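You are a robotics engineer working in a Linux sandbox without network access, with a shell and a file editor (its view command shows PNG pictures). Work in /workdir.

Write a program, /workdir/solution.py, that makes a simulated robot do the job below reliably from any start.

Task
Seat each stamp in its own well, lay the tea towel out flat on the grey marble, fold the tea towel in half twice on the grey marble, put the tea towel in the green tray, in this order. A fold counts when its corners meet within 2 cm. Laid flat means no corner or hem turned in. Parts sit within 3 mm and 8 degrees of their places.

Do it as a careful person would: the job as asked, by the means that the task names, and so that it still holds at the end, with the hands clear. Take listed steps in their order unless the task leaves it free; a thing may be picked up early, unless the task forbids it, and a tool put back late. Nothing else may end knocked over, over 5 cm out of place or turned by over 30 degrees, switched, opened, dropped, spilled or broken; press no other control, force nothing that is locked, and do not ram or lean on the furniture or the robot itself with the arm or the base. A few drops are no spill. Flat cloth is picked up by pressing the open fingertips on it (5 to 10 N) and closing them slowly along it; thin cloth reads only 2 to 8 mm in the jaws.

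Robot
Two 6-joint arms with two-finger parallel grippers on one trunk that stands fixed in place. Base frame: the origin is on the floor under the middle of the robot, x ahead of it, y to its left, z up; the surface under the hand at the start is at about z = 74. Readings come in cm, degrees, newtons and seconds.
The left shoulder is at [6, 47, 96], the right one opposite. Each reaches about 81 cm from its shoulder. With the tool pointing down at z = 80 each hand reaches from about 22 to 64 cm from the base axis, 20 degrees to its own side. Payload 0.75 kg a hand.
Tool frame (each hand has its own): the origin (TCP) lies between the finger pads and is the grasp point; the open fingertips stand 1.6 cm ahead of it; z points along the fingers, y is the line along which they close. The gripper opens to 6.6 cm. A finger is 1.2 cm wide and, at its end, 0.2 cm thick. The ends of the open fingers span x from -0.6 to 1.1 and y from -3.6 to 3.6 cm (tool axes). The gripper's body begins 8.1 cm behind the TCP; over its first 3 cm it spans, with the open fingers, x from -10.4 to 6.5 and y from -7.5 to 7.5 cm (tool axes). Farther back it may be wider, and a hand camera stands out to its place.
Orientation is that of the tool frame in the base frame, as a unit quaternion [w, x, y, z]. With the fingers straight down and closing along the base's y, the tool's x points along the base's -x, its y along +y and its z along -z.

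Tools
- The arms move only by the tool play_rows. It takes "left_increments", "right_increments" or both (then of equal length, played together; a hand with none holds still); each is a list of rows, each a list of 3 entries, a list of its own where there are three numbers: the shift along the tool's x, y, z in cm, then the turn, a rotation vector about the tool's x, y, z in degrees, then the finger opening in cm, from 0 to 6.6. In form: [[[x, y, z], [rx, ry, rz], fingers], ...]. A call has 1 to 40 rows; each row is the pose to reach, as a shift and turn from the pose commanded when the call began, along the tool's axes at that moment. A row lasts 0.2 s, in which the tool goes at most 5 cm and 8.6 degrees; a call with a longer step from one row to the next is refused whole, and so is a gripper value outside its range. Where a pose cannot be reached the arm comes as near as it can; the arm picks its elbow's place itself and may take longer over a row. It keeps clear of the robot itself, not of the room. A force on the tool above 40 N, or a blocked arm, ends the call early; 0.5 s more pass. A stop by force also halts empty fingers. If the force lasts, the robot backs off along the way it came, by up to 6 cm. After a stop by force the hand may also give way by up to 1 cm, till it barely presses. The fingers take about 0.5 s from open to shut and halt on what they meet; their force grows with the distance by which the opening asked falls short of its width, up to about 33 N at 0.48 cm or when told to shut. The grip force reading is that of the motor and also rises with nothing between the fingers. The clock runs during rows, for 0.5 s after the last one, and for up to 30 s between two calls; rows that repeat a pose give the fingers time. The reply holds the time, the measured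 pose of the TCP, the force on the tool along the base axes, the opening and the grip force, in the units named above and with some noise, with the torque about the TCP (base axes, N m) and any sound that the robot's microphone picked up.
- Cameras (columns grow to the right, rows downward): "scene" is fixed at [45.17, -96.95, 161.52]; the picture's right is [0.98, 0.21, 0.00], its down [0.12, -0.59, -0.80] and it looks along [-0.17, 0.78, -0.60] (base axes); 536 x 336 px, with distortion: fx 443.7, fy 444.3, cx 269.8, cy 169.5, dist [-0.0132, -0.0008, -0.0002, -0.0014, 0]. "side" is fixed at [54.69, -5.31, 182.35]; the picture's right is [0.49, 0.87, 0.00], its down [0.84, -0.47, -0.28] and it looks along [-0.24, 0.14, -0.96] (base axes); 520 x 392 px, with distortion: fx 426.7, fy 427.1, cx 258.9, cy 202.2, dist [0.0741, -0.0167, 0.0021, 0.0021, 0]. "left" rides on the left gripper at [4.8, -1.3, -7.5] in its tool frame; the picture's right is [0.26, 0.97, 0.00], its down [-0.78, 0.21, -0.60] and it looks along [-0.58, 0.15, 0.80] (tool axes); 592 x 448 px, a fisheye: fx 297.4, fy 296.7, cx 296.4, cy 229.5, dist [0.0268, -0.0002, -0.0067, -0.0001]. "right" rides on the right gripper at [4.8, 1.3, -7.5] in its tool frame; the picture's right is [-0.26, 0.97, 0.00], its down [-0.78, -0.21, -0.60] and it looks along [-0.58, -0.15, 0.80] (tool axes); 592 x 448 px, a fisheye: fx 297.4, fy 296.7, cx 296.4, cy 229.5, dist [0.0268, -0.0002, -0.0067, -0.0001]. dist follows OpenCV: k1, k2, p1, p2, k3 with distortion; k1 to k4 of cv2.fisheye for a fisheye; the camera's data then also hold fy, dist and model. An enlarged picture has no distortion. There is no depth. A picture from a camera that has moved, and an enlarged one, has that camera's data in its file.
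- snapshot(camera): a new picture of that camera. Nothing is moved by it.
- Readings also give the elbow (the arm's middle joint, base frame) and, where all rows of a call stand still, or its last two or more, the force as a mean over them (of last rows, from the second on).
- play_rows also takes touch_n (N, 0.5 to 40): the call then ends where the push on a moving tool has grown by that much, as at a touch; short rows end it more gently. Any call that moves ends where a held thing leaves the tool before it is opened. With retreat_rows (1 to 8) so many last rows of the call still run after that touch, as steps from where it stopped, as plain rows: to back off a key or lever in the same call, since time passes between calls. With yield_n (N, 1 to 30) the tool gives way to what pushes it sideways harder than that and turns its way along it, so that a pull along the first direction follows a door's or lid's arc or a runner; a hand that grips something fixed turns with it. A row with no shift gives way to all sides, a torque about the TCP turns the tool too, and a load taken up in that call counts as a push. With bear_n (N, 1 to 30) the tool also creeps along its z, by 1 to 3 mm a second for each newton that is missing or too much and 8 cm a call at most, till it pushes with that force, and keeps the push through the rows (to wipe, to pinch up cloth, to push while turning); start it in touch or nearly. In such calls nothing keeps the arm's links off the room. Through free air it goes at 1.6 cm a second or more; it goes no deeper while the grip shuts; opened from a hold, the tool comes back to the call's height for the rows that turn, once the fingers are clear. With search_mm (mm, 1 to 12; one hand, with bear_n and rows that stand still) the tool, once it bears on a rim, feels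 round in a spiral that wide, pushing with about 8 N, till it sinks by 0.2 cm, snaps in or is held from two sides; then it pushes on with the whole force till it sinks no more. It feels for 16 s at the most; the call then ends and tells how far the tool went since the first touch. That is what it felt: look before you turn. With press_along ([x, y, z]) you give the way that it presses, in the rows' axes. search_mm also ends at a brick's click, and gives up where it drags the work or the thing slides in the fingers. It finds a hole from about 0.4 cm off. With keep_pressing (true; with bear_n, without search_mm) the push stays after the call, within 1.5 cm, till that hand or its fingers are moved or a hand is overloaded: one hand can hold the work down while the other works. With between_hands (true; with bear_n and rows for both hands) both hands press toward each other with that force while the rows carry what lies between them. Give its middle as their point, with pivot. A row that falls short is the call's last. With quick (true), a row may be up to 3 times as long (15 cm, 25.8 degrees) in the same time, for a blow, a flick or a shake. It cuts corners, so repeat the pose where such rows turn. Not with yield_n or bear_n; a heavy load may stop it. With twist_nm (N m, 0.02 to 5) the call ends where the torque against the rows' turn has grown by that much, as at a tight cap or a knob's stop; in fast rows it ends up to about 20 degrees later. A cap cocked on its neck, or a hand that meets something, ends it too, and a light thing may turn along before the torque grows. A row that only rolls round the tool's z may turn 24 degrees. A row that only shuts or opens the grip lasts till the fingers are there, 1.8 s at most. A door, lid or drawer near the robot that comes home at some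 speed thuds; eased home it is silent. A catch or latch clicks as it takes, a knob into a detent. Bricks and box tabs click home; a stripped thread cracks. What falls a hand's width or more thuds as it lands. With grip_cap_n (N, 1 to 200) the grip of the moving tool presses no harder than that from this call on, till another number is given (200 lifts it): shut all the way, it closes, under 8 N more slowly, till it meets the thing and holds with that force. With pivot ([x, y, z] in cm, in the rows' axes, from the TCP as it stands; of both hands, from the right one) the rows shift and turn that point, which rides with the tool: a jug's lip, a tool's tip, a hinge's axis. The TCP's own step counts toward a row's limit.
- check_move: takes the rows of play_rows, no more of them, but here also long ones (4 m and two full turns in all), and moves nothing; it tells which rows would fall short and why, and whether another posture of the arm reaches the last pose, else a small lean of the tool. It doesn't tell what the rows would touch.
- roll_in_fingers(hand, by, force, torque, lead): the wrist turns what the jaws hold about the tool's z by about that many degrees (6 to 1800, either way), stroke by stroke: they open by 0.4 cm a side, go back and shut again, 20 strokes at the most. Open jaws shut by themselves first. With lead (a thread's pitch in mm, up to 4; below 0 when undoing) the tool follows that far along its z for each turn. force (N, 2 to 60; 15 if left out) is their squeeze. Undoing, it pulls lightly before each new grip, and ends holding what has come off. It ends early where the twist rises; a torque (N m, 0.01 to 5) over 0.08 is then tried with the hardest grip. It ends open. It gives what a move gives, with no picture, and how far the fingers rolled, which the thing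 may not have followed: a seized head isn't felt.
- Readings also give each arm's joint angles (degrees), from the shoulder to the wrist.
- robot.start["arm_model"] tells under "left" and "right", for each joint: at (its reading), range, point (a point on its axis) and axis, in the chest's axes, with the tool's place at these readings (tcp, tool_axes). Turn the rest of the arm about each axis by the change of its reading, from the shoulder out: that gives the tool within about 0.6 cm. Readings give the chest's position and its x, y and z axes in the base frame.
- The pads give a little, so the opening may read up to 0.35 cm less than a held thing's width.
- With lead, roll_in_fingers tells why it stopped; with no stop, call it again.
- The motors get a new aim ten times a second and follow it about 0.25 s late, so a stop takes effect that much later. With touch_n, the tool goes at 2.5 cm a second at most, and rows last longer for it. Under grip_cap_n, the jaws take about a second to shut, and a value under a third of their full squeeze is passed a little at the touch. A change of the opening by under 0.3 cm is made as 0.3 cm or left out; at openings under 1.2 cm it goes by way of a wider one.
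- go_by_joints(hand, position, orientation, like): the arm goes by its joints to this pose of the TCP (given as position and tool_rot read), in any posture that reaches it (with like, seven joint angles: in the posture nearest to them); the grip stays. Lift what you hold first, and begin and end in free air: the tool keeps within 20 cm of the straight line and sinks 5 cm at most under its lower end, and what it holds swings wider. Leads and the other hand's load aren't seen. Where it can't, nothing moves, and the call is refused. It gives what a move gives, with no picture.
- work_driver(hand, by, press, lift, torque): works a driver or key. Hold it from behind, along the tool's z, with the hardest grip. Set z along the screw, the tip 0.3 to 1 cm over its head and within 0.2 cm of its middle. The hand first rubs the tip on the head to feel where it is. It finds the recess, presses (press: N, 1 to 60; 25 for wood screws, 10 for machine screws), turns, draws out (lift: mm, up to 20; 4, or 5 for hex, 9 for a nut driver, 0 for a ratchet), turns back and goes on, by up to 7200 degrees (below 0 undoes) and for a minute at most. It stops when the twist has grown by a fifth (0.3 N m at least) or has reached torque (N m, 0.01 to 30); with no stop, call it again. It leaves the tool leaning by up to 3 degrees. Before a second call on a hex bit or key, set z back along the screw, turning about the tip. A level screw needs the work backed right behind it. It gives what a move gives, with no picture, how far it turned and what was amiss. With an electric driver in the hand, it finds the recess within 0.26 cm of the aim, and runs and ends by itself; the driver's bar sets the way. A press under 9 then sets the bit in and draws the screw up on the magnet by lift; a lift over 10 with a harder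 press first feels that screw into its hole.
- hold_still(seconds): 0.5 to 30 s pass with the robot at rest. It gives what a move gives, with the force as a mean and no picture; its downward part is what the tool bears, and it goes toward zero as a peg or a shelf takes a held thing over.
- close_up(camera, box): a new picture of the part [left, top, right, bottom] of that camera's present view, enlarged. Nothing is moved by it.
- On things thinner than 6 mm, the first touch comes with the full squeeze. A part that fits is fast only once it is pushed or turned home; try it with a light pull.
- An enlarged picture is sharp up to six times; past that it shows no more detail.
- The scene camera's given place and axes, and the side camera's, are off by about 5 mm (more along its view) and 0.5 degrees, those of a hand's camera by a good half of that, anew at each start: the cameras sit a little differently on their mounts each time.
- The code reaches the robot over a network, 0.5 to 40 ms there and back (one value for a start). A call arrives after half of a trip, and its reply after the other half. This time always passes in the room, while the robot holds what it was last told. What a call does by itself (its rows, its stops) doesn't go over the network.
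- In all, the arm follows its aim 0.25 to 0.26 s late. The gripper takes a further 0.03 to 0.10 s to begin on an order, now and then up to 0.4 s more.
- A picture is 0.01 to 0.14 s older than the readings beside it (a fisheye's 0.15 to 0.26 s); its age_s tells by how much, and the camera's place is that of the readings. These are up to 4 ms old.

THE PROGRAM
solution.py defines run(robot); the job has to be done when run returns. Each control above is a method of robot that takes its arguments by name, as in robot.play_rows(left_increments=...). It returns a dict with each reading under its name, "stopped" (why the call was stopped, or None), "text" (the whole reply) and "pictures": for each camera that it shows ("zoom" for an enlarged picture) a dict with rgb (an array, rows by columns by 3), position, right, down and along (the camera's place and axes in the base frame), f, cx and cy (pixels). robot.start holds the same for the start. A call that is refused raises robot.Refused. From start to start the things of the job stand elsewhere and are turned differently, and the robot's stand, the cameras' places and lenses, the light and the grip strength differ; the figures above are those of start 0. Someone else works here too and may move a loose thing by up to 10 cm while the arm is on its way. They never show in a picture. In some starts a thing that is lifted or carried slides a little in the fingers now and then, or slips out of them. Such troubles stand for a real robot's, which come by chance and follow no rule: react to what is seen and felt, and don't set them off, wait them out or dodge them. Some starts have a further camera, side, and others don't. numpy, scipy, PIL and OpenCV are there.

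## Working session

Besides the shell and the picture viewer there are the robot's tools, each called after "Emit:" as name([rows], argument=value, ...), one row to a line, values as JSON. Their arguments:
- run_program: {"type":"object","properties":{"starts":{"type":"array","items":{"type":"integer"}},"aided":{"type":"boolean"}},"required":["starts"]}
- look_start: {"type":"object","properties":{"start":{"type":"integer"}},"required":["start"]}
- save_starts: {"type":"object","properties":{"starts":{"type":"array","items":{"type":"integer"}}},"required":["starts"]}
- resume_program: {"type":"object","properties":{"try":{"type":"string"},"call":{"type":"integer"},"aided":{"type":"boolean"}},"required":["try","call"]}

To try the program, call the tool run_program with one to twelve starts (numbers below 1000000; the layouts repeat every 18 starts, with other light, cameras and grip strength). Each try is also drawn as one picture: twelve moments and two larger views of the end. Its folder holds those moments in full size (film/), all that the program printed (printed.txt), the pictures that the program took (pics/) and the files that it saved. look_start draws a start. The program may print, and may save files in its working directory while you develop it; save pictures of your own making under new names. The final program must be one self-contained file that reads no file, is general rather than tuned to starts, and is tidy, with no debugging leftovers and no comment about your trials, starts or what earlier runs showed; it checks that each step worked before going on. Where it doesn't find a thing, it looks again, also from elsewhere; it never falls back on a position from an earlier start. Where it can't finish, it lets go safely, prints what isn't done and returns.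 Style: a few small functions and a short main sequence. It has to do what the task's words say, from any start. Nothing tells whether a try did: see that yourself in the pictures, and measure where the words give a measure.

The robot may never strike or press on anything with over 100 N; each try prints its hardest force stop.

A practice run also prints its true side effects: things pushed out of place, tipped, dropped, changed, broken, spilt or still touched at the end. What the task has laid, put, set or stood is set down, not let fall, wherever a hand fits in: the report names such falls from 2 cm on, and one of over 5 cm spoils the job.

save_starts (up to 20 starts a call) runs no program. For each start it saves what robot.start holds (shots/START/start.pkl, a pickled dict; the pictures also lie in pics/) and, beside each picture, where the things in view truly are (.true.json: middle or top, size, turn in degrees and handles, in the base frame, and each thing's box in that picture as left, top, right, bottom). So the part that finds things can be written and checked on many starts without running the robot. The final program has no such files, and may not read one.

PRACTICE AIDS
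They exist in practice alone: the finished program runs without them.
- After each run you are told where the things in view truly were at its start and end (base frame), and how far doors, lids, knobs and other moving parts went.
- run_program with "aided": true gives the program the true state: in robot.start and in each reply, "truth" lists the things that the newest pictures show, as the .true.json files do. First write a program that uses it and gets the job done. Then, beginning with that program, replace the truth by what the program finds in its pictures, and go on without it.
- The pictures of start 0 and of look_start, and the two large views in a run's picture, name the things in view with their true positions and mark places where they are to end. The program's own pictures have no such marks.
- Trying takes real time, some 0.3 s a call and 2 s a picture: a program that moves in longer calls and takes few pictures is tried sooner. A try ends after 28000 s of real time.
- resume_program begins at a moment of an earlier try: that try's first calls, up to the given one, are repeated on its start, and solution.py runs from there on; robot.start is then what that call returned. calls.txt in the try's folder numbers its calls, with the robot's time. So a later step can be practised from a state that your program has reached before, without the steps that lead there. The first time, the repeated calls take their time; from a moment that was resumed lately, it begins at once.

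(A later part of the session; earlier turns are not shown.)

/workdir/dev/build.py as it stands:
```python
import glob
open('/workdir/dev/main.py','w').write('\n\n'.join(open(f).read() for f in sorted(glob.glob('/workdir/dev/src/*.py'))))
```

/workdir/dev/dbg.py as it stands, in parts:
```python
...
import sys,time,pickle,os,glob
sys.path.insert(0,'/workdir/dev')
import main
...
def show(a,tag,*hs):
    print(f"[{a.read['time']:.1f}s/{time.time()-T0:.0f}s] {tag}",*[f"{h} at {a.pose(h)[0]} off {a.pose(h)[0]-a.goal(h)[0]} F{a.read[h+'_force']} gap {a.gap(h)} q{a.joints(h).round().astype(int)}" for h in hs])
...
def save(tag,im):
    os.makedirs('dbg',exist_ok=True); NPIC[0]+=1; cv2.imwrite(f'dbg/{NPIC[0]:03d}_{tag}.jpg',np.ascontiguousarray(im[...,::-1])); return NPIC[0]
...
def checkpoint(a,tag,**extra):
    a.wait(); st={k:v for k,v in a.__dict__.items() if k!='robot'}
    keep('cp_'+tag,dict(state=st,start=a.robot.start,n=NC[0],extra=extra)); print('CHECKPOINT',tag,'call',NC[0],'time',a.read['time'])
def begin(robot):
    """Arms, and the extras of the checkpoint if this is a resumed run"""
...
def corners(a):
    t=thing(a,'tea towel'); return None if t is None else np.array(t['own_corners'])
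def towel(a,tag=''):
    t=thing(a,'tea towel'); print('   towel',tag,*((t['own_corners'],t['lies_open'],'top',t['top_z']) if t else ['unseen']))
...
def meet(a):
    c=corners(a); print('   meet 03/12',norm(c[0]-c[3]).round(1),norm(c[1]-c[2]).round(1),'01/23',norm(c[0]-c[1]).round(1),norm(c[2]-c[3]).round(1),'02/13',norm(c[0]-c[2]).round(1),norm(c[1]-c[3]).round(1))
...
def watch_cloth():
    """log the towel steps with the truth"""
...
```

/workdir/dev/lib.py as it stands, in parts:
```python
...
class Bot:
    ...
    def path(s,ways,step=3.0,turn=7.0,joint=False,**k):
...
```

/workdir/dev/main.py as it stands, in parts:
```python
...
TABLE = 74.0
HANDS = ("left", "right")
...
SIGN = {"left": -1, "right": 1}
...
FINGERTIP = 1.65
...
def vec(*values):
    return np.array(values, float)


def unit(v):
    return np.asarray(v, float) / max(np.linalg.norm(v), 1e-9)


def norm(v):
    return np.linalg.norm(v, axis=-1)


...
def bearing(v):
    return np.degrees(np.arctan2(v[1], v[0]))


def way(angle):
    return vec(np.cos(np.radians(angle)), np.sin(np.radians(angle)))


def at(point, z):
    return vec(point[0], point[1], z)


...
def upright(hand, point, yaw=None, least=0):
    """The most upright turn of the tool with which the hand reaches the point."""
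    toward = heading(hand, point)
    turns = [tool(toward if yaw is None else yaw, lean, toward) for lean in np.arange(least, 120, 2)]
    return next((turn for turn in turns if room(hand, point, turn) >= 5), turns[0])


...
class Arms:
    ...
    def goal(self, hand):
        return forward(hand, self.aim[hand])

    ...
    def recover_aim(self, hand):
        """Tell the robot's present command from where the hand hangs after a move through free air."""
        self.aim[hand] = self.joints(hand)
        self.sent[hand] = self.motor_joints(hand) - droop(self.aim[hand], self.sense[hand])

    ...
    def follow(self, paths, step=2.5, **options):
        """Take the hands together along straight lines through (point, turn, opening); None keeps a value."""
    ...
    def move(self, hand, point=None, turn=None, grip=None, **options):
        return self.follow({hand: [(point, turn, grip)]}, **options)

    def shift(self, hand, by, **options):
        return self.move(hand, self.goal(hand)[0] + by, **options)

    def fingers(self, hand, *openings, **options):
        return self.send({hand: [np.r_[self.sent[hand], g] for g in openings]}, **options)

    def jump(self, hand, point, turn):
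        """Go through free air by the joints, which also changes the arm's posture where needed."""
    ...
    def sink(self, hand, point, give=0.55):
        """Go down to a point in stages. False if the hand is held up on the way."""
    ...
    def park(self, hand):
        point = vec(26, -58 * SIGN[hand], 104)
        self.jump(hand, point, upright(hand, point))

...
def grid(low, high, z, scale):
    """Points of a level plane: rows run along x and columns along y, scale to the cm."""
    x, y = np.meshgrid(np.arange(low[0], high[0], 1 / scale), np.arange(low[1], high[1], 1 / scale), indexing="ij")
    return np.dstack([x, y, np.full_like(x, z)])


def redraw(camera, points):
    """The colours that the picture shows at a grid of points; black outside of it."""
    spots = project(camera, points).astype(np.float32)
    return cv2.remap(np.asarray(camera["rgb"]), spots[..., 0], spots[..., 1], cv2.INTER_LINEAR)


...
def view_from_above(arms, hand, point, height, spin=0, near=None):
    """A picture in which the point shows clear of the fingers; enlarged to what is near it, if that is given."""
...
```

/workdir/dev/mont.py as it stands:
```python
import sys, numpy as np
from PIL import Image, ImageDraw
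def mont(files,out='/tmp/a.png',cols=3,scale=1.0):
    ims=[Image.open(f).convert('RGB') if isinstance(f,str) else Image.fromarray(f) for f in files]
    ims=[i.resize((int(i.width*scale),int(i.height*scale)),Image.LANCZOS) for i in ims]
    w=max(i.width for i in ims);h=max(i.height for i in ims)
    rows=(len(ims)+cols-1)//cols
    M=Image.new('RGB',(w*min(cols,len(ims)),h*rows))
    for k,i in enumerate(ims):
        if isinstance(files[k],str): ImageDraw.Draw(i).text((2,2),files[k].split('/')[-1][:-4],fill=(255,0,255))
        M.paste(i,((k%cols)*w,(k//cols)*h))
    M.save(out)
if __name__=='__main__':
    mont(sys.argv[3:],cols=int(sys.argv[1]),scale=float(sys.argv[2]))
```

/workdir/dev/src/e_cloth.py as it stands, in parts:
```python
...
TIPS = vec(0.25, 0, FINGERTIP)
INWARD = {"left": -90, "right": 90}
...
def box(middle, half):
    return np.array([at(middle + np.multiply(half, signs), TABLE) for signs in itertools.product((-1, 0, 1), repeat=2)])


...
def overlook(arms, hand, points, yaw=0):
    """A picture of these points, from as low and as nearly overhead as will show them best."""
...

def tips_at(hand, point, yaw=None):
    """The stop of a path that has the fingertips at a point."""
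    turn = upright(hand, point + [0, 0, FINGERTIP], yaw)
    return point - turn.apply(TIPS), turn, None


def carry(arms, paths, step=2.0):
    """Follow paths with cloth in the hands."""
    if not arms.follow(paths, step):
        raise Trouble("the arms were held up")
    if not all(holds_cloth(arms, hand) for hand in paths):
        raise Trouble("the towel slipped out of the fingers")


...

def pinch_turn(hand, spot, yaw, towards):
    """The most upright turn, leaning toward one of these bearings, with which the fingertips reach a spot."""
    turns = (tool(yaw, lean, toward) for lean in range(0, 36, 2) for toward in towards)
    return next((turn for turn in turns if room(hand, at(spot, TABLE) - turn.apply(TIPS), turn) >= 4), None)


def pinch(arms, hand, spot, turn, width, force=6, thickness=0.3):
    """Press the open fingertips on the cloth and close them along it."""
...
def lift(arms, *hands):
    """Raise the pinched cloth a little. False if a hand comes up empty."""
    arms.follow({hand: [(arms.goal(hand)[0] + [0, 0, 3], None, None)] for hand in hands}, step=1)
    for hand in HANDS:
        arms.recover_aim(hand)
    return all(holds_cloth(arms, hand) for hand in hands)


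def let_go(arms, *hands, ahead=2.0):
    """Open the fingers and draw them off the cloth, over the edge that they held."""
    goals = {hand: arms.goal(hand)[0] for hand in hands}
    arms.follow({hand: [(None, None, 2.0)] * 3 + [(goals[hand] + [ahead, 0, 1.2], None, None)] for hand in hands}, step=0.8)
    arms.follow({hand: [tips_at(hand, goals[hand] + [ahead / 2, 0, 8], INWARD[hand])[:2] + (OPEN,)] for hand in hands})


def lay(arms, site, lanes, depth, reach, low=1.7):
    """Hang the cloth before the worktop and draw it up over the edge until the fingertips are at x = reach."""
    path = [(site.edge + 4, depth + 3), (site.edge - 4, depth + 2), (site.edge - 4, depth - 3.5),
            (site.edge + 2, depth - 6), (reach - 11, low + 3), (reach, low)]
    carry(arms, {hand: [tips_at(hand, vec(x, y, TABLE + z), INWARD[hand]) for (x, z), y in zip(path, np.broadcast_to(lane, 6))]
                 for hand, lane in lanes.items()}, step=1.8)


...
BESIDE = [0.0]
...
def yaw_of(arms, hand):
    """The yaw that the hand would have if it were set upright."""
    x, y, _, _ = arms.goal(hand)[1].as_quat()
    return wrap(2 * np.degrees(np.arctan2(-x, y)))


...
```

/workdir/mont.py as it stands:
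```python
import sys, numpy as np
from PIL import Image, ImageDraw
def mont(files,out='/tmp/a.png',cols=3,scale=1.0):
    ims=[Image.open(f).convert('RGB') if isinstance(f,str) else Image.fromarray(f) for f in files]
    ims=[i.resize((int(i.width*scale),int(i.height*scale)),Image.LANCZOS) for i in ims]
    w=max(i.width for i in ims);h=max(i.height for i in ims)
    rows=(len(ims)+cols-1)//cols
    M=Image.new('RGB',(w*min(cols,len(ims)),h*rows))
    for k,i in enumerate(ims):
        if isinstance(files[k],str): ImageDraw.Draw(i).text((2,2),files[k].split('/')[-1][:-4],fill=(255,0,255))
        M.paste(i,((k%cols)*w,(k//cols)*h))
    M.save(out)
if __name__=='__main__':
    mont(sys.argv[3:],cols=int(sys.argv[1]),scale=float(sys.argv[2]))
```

View /tmp/a.png

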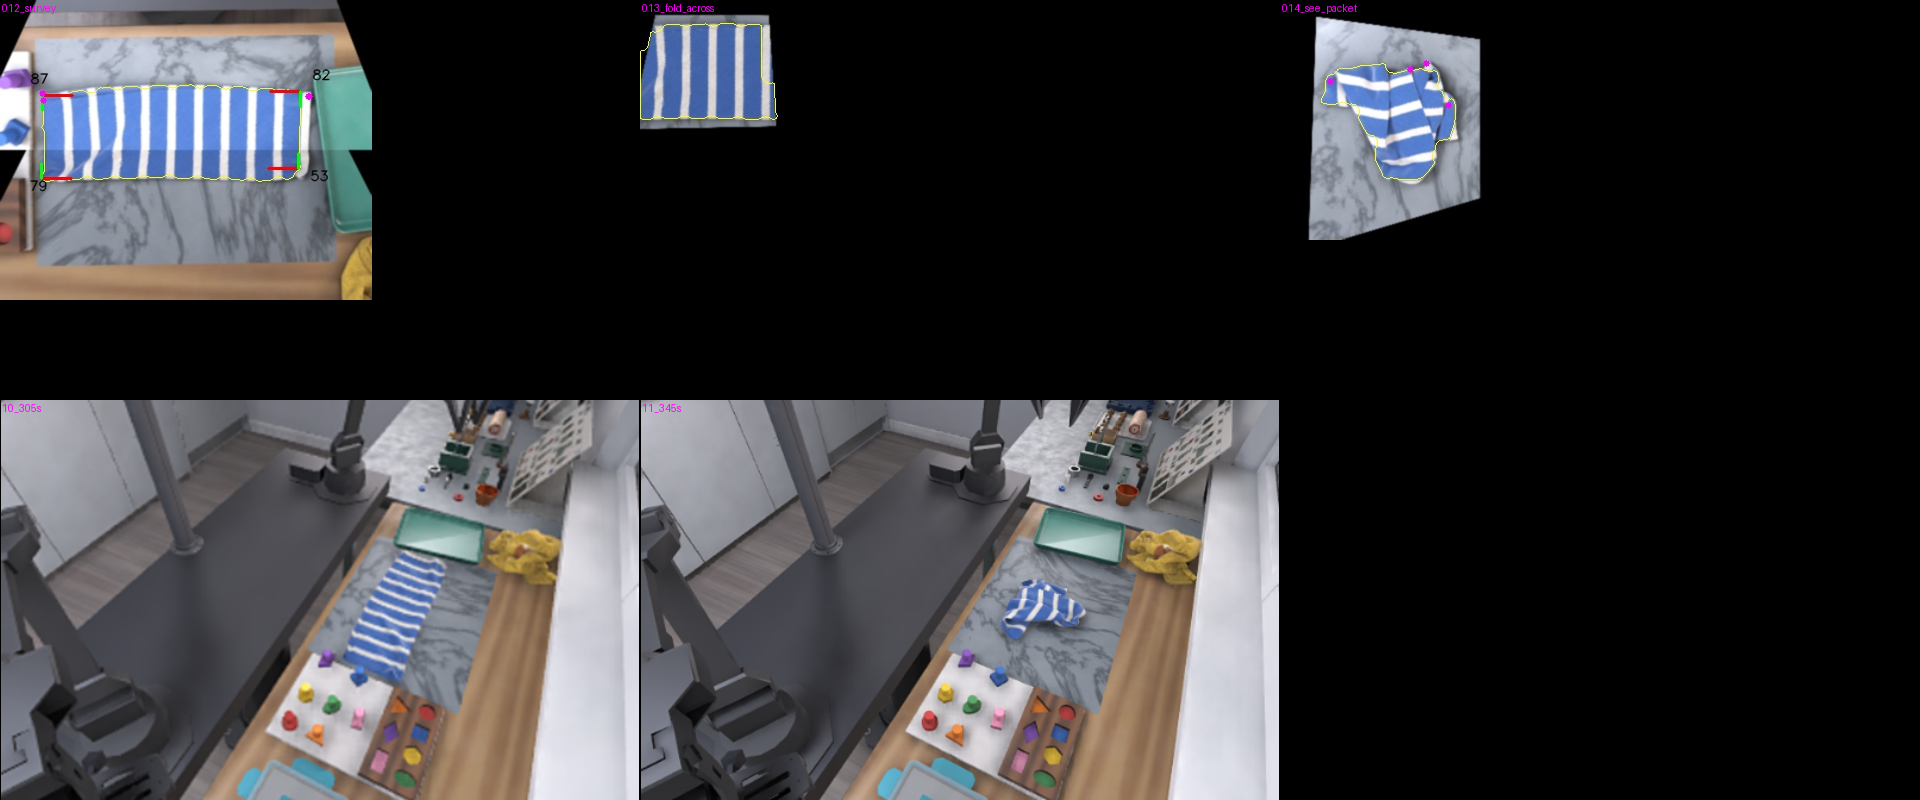

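```bash
cd /workdir
python3 - <<'E'
p='dev/src/e_cloth.py'; s=open(p).read()
s=s.replace('''def tips_at(hand, point, yaw=None):
    """The stop of a path that has the fingertips at a point."""
    turn = upright(hand, point + [0, 0, FINGERTIP], yaw)''','''def tips_at(hand, point, yaw=None, lean=0):
    """The stop of a path that has the fingertips at a point."""
    turn = upright(hand, point + [0, 0, FINGERTIP], yaw, lean)''')
s=s.replace('''def pinch_turn(hand, spot, yaw, towards):''','''def pinch_turn(hand, spot, yaw, towards, least=0):''').replace("for lean in range(0, 36, 2) for toward","for lean in range(least, 36, 2) for toward")
s=s.replace('''def lay(arms, site, lanes, depth, reach, low=1.7):''','''def lay(arms, site, lanes, depth, reach, low=1.7, lean=0):''').replace("TABLE + z), INWARD[hand]) for (x, z), y in","TABLE + z), INWARD[hand], lean) for (x, z), y in")
s=s.replace("goals[hand] + [ahead / 2, 0, 8], INWARD[hand])[:2]","goals[hand] + [ahead / 2, -3 * SIGN[hand], 8], yaw_of(arms, hand), 10)[:2]")
open(p,'w').write(s)
E
python3 dev/build.py; cat > solution.py <<'E'
import sys; sys.path.insert(0,'/workdir/dev')
from dbg import *
def peek(a,tag,centre,half=16):
    a.park('right'); pic=overlook(a,'left',box(vec(*centre),(min(half,13),half))); save(tag,redraw(pic,grid(vec(*centre)-half-3,vec(*centre)+half+3,74.3,10))); towel(a,tag); meet(a)
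def fold(a,site,near,far,depth,lane,reach,width,force,least):
    line=bearing(far-near); span=norm(far-near)
    view_from_above(a,'left',far,86)
    main.pinch(a,'left',far,pinch_turn('left',far,line+180,[line+180,line],least),width,force)
    a.shift('left',[0,0,1]); a.recover_aim('left')
    if pinch_turn('right',near,line,[line],least) is None or near[0]<25.8:
        new=vec(28,min(8,near[1])); line2=30
        a.fingers('right',0); a.jump('right',*tips_at('right',at(near,84),line,least)[:2])
        a.follow({'right':[tips_at('right',at(near,76),line,least),tips_at('right',at(near,73.8),line,least)]},step=1); show(a,'pressed','right'); towel(a)
        ok=a.follow({'right':[tips_at('right',at(near+s*(new-near),73.8),line+s*(line2-line),least) for s in (.33,.66,1)],
                  'left':[tips_at('left',at(near+s*(new-near)+span*way(line+s*(line2-line)),75.2),line+s*(line2-line)+180,least) for s in (.33,.66,1)]},step=1.2)
        show(a,f'slid {ok}','right','left'); towel(a); near,line=new,line2
        a.shift('right',[0,0,3])
    else: a.jump('right',*tips_at('right',at(near,84),line,least)[:2])
    turn=pinch_turn('right',near,line,[line],least)
    point=at(near,TABLE+3)-turn.apply(TIPS); a.move('right',point,turn,width)
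    a.sink('right',point-[0,0,2.2],1.3); press=dict(bear_n=force,press_along=turn.inv().apply([0,0,-1]).tolist())
    a.fingers('right',*[width]*5,**press); a.fingers('right',width*2/3,width/3,0,0,**press); a.grip['right']=0
    main.lift(a,*HANDS); show(a,'lifted','right','left')
    lanes={'right':lane,'left':lane+span-0.4}
    mid=(a.goal('left')[0]+a.goal('right')[0])[:2]/2; end=vec(30,lane+span/2)
    carry(a,{h:[tips_at(h,at(mid+s*(end-mid)-SIGN[h]*(span-0.4)/2*way(line+s*(90-line)),TABLE+z),line+s*(90-line)+180*(h=='left'),least) for s,z in ((0,depth*.6),(0,depth+1),(.5,depth+2),(1,depth+2))] for h in HANDS})
    towel(a,'hang')
    main.lay(a,site,lanes,depth-1.2,reach,lean=least); main.let_go(a,*HANDS)
def run(robot):
    a,cp=begin(robot); watch_cloth(); site=cp['site']
    try:
        c=corners(a)[:,:2]; near,far=(c[0]+c[1])/2,(c[2]+c[3])/2; d=unit(far-near)
        fold(a,site,near+4*d,far-1.5*d,22,site.low+5,46,3.4,6,0); peek(a,'fold1',(37,site.low+17)); checkpoint(a,'fold1',site=site)
        c=corners(a)[:,:2]; near=c.mean(0); d=way(bearing((c[0]+c[1]-c[2]-c[3]))); d=vec(d[1],-d[0]); d*=np.sign(d[0])
        fold(a,site,near+2*d,near+20*d,15.1,site.low+12,44,4.2,9,12); peek(a,'fold2',(39,site.low+21),13); checkpoint(a,'fold2',site=site)
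    except (Trouble,robot.Refused) as e:
        print('FAILED',repr(e))
    except Exception:
        import traceback; print(traceback.format_exc())
E
```

```text
(no output)
```

Emit:
resume_program(try="052_start5", call=145, aided=true)

```text
start 5: the program ran to its end; ended at 335 s after 49 calls; force stops 0; side effects: tea towel is still touched; picture: runs/053_start5/film.png
truly, at the start (base frame, cm): round biscuit stamp middle [28.0, -28.7, 77.2], turned -90.0 degrees; square biscuit stamp middle [37.0, -12.3, 77.2], turned -32.0 degrees; six-sided biscuit stamp middle [28.0, -21.5, 77.2], turned -75.0 degrees; oval biscuit stamp middle [34.5, -21.5, 77.2], turned -40.0 degrees; three-sided biscuit stamp middle [35.0, -29.0, 77.2], turned -125.0 degrees; diamond biscuit stamp middle [28.3, -11.5, 77.2], turned 63.0 degrees; oblong biscuit stamp middle [40.7, -21.5, 77.2], turned -80.0 degrees; tea towel middle [40.1, 14.5, 75.9], its own corners [[42.6, 0.1, 74.1], [46.3, 14.8, 74.1], [33.3, 25.6, 74.1], [31.4, 11.6, 74.2]], 23% lying open; grey marble top [41.0, 15.0, 74.0], turned -90.0 degrees; towel tray top [40.1, 47.7, 74.4], turned -83.0 degrees; drying board middle [40.5, -21.5, 74.5], turned -90.0 degrees; stamp holder middle [50.8, -21.5, 75.8], turned -90.0 degrees; skinning box front clip middle [37.0, -35.1, 74.6], turned to 0.0 degrees (shut 0.0, open 90.0); green tray middle [40.1, 47.7, 75.1], turned -83.0 degrees; skinning box lid middle [37.0, -42.5, 75.7], turned -180.0 degrees; skinning box right clip middle [26.7, -42.5, 74.6], turned to 0.0 degrees (shut 0.0, open 90.0)
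truly, at the end (base frame, cm): round biscuit stamp middle [28.0, -28.7, 77.2], turned -90.0 degrees; square biscuit stamp middle [37.0, -12.3, 77.2], turned -32.0 degrees; six-sided biscuit stamp middle [28.0, -21.5, 77.2], turned -75.0 degrees; oval biscuit stamp middle [34.5, -21.5, 77.2], turned -40.0 degrees; three-sided biscuit stamp middle [35.0, -29.0, 77.2], turned -125.0 degrees; diamond biscuit stamp middle [28.3, -11.5, 77.2], turned 63.0 degrees; oblong biscuit stamp middle [40.7, -21.5, 77.2], turned -80.0 degrees; tea towel middle [38.6, 6.1, 75.0], its own corners [[27.7, -9.2, 74.1], [31.1, -9.4, 74.1], [29.7, 21.0, 74.2], [28.1, 21.7, 74.2]], 48% lying open; grey marble top [41.0, 15.0, 74.0], turned -90.0 degrees; towel tray top [40.1, 47.7, 74.4], turned -83.0 degrees; stamp holder middle [50.8, -21.5, 75.8], turned -90.0 degrees; drying board middle [40.5, -21.5, 74.5], turned -90.0 degrees; green tray middle [40.1, 47.7, 75.1], turned -83.0 degrees; skinning box front clip middle [37.0, -35.1, 74.6], turned to 0.0 degrees (shut 0.0, open 90.0)
truly, parts that move: skinning box front clip turns from 0 (shut) to 90 (open) degrees: 0 at the start, 0 to 0 on the way, 0 at the end; skinning box right clip turns from 0 (shut) to 90 (open) degrees: 0 at the start, 0 to 0 on the way, 0 at the end; skinning box back clip turns from 0 (shut) to 90 (open) degrees: 0 at the start, 0 to 0 on the way, 0 at the end; skinning box left clip turns from 0 (shut) to 90 (open) degrees: 0 at the start, 0 to 0 on the way, 0 at the end
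```

```bash
cd /workdir; d=$(ls -d runs/* | tail -1); echo $d; cut -c1-260 $d/log.txt; python3 dev/mont.py 3 1 $d/dbg/*.jpg
```

```text
runs/053_start5
resumed /workdir/runs/052_start5/cp_flat.pkl
[257s/526] pinch left spot [50.8 13.8] miss [ 0.2 -0.2  0.1] lean 1 w 3.4 gap 0.24 nearest c2 19.3
[264.5s/541s] pressed right at [25.58 14.2  75.87] off [-0.12  0.29  0.48] F[-6.5, -18.9, 8.2] gap 0.0 q[72 63 46  0 52 74]
   towel  [[22.9, 36.4, 74.2], [23.6, -7.8, 74.2], [54.4, -5.4, 74.1], [53.7, 34.0, 74.6]] 0.94 top 76.0
[266.4s/546s] slid True right at [28.01  8.41 75.9 ] off [-0.16  0.39  0.44] F[7.7, 22.0, -4.2] gap 0.0 q[68 62 45  0 68 38] left at [49.47 20.22 76.97] off [-0.1  -0.23  0.12] F[13.4, -9.9, -5.0] gap 0.24 q[  32   45   77    0   57 -118]
   towel  [[18.4, 28.1, 72.8], [33.0, -10.3, 74.2], [60.6, 3.7, 74.1], [47.7, 36.8, 74.4]] 0.87 top 77.2
[280s/578] lift left right True [0.24, 0.24] [[18.1,25.8,72.5],[32.3,-8.9,74.2],[60.1,4.5,74.1],[46.5,36.8,74.4]] 0.82 top 79.5
[280.0s/578s] lifted right at [28.04  8.23 78.7 ] off [0. 0. 0.] F[1.1, -0.7, -6.9] gap 0.24 q[69 60 44 -3 72 40] left at [49.64 20.32 80.02] off [0. 0. 0.] F[-0.3, -0.6, -6.9] gap 0.24 q[  31   42   76    0   62 -118]
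   towel hang [[31.0, -8.0, 77.1], [32.4, -8.2, 80.5], [28.5, 21.3, 78.7], [27.7, 22.4, 77.4]] 0.09 top 100.6
[292s/619] lay [[25.6,-9.4,74.1],[29.0,-9.9,74.1],[27.0,21.3,74.2],[25.3,21.8,74.1]] 0.49 top 78.4
[296s/625] let_go left right [[25.7,-9.4,74.1],[29.0,-9.9,74.1],[27.0,21.3,74.2],[25.3,21.8,74.1]] 0.52 top 75.8
   towel fold1 [[25.7, -9.4, 74.1], [29.0, -9.9, 74.1], [27.0, 21.3, 74.2], [25.3, 21.8, 74.1]] 0.52 top 75.8
   meet 03/12 31.2 31.3 01/23 3.3 1.8 02/13 30.7 31.9
CHECKPOINT fold1 call 176 time 303.2
[322s/675] pinch left spot [46.7  6.7] miss [ 0.5 -0.2  0.3] lean 13 w 4.2 gap 0.51 nearest c1 23.6
   note: 329.4 play_rows ['right hand out of reach, approached as far as the arm can: row 27 (row 27: the arm would meet the other arm; short by 1.7 cm and 1.0 degrees)']
   note: 330.6 play_rows ['right hand out of reach, approached as far as the arm can: row 1 (row 1: the arm would meet the other arm; short by 1.9 cm and 4.0 degrees)']
   note: 331.3 play_rows ['right hand out of reach, approached as far as the arm can: row 1 (row 1: the arm would meet the other arm; short by 0.7 cm and 1.0 degrees)']
   note: 332.0 play_rows ["right hand out of reach, approached as far as the arm can: row 1 (row 1: the arm would meet the robot's body; short by 0.0 cm and 0.0 degrees)"]
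[335s/711] lift left right False [0.22, 0.0] [[27.3,-9.3,74.1],[30.7,-9.5,74.1],[28.9,21.1,74.2],[27.3,21.7,74.2]] 0.49 top 78.5
[334.7s/711s] lifted right at [28.65  4.75 89.04] off [0. 0. 0.] F[-0.2, -1.1, -6.9] gap 0.0 q[67 38 67  0 63 65] left at [46.65  6.77 78.96] off [0. 0. 0.] F[1.1, -1.6, -6.3] gap 0.22 q[  48   50   64  -11   58 -124]
   note: 335.4 play_rows ['right hand out of reach, approached as far as the arm can: row 1 (row 1: the arm would meet the other arm; short by 2.5 cm and 2.0 degrees)']
FAILED Trouble('the arms were held up')
```

```bash
cd /workdir; ls; ls dev dev/src; wc -l dev/src/*.py
```

```text
dev
locks
mont.py
pics
runs
shots
solution.py
start0
dev:
__pycache__
brief.py
build.py
cal1.py
cal2.py
cal3.py
cal4.py
col1.py
col2.py
dbg.py
fr1.py
geo1.py
geo2.py
gt.pkl
h1.py
h2.py
h3.py
h4.py
layouts.py
lib.py
main.py
mont.py
src
src_051
t1.py
t2.py
t3.py
t4.py
zoom.py

dev/src:
a_core.py
b_stampsee.py
c_stamps.py
d_clothsee.py
e_cloth.py
f_fold.py
  427 dev/src/a_core.py
  154 dev/src/b_stampsee.py
  214 dev/src/c_stamps.py
  141 dev/src/d_clothsee.py
  310 dev/src/e_cloth.py
   70 dev/src/f_fold.py
 1316 total
```

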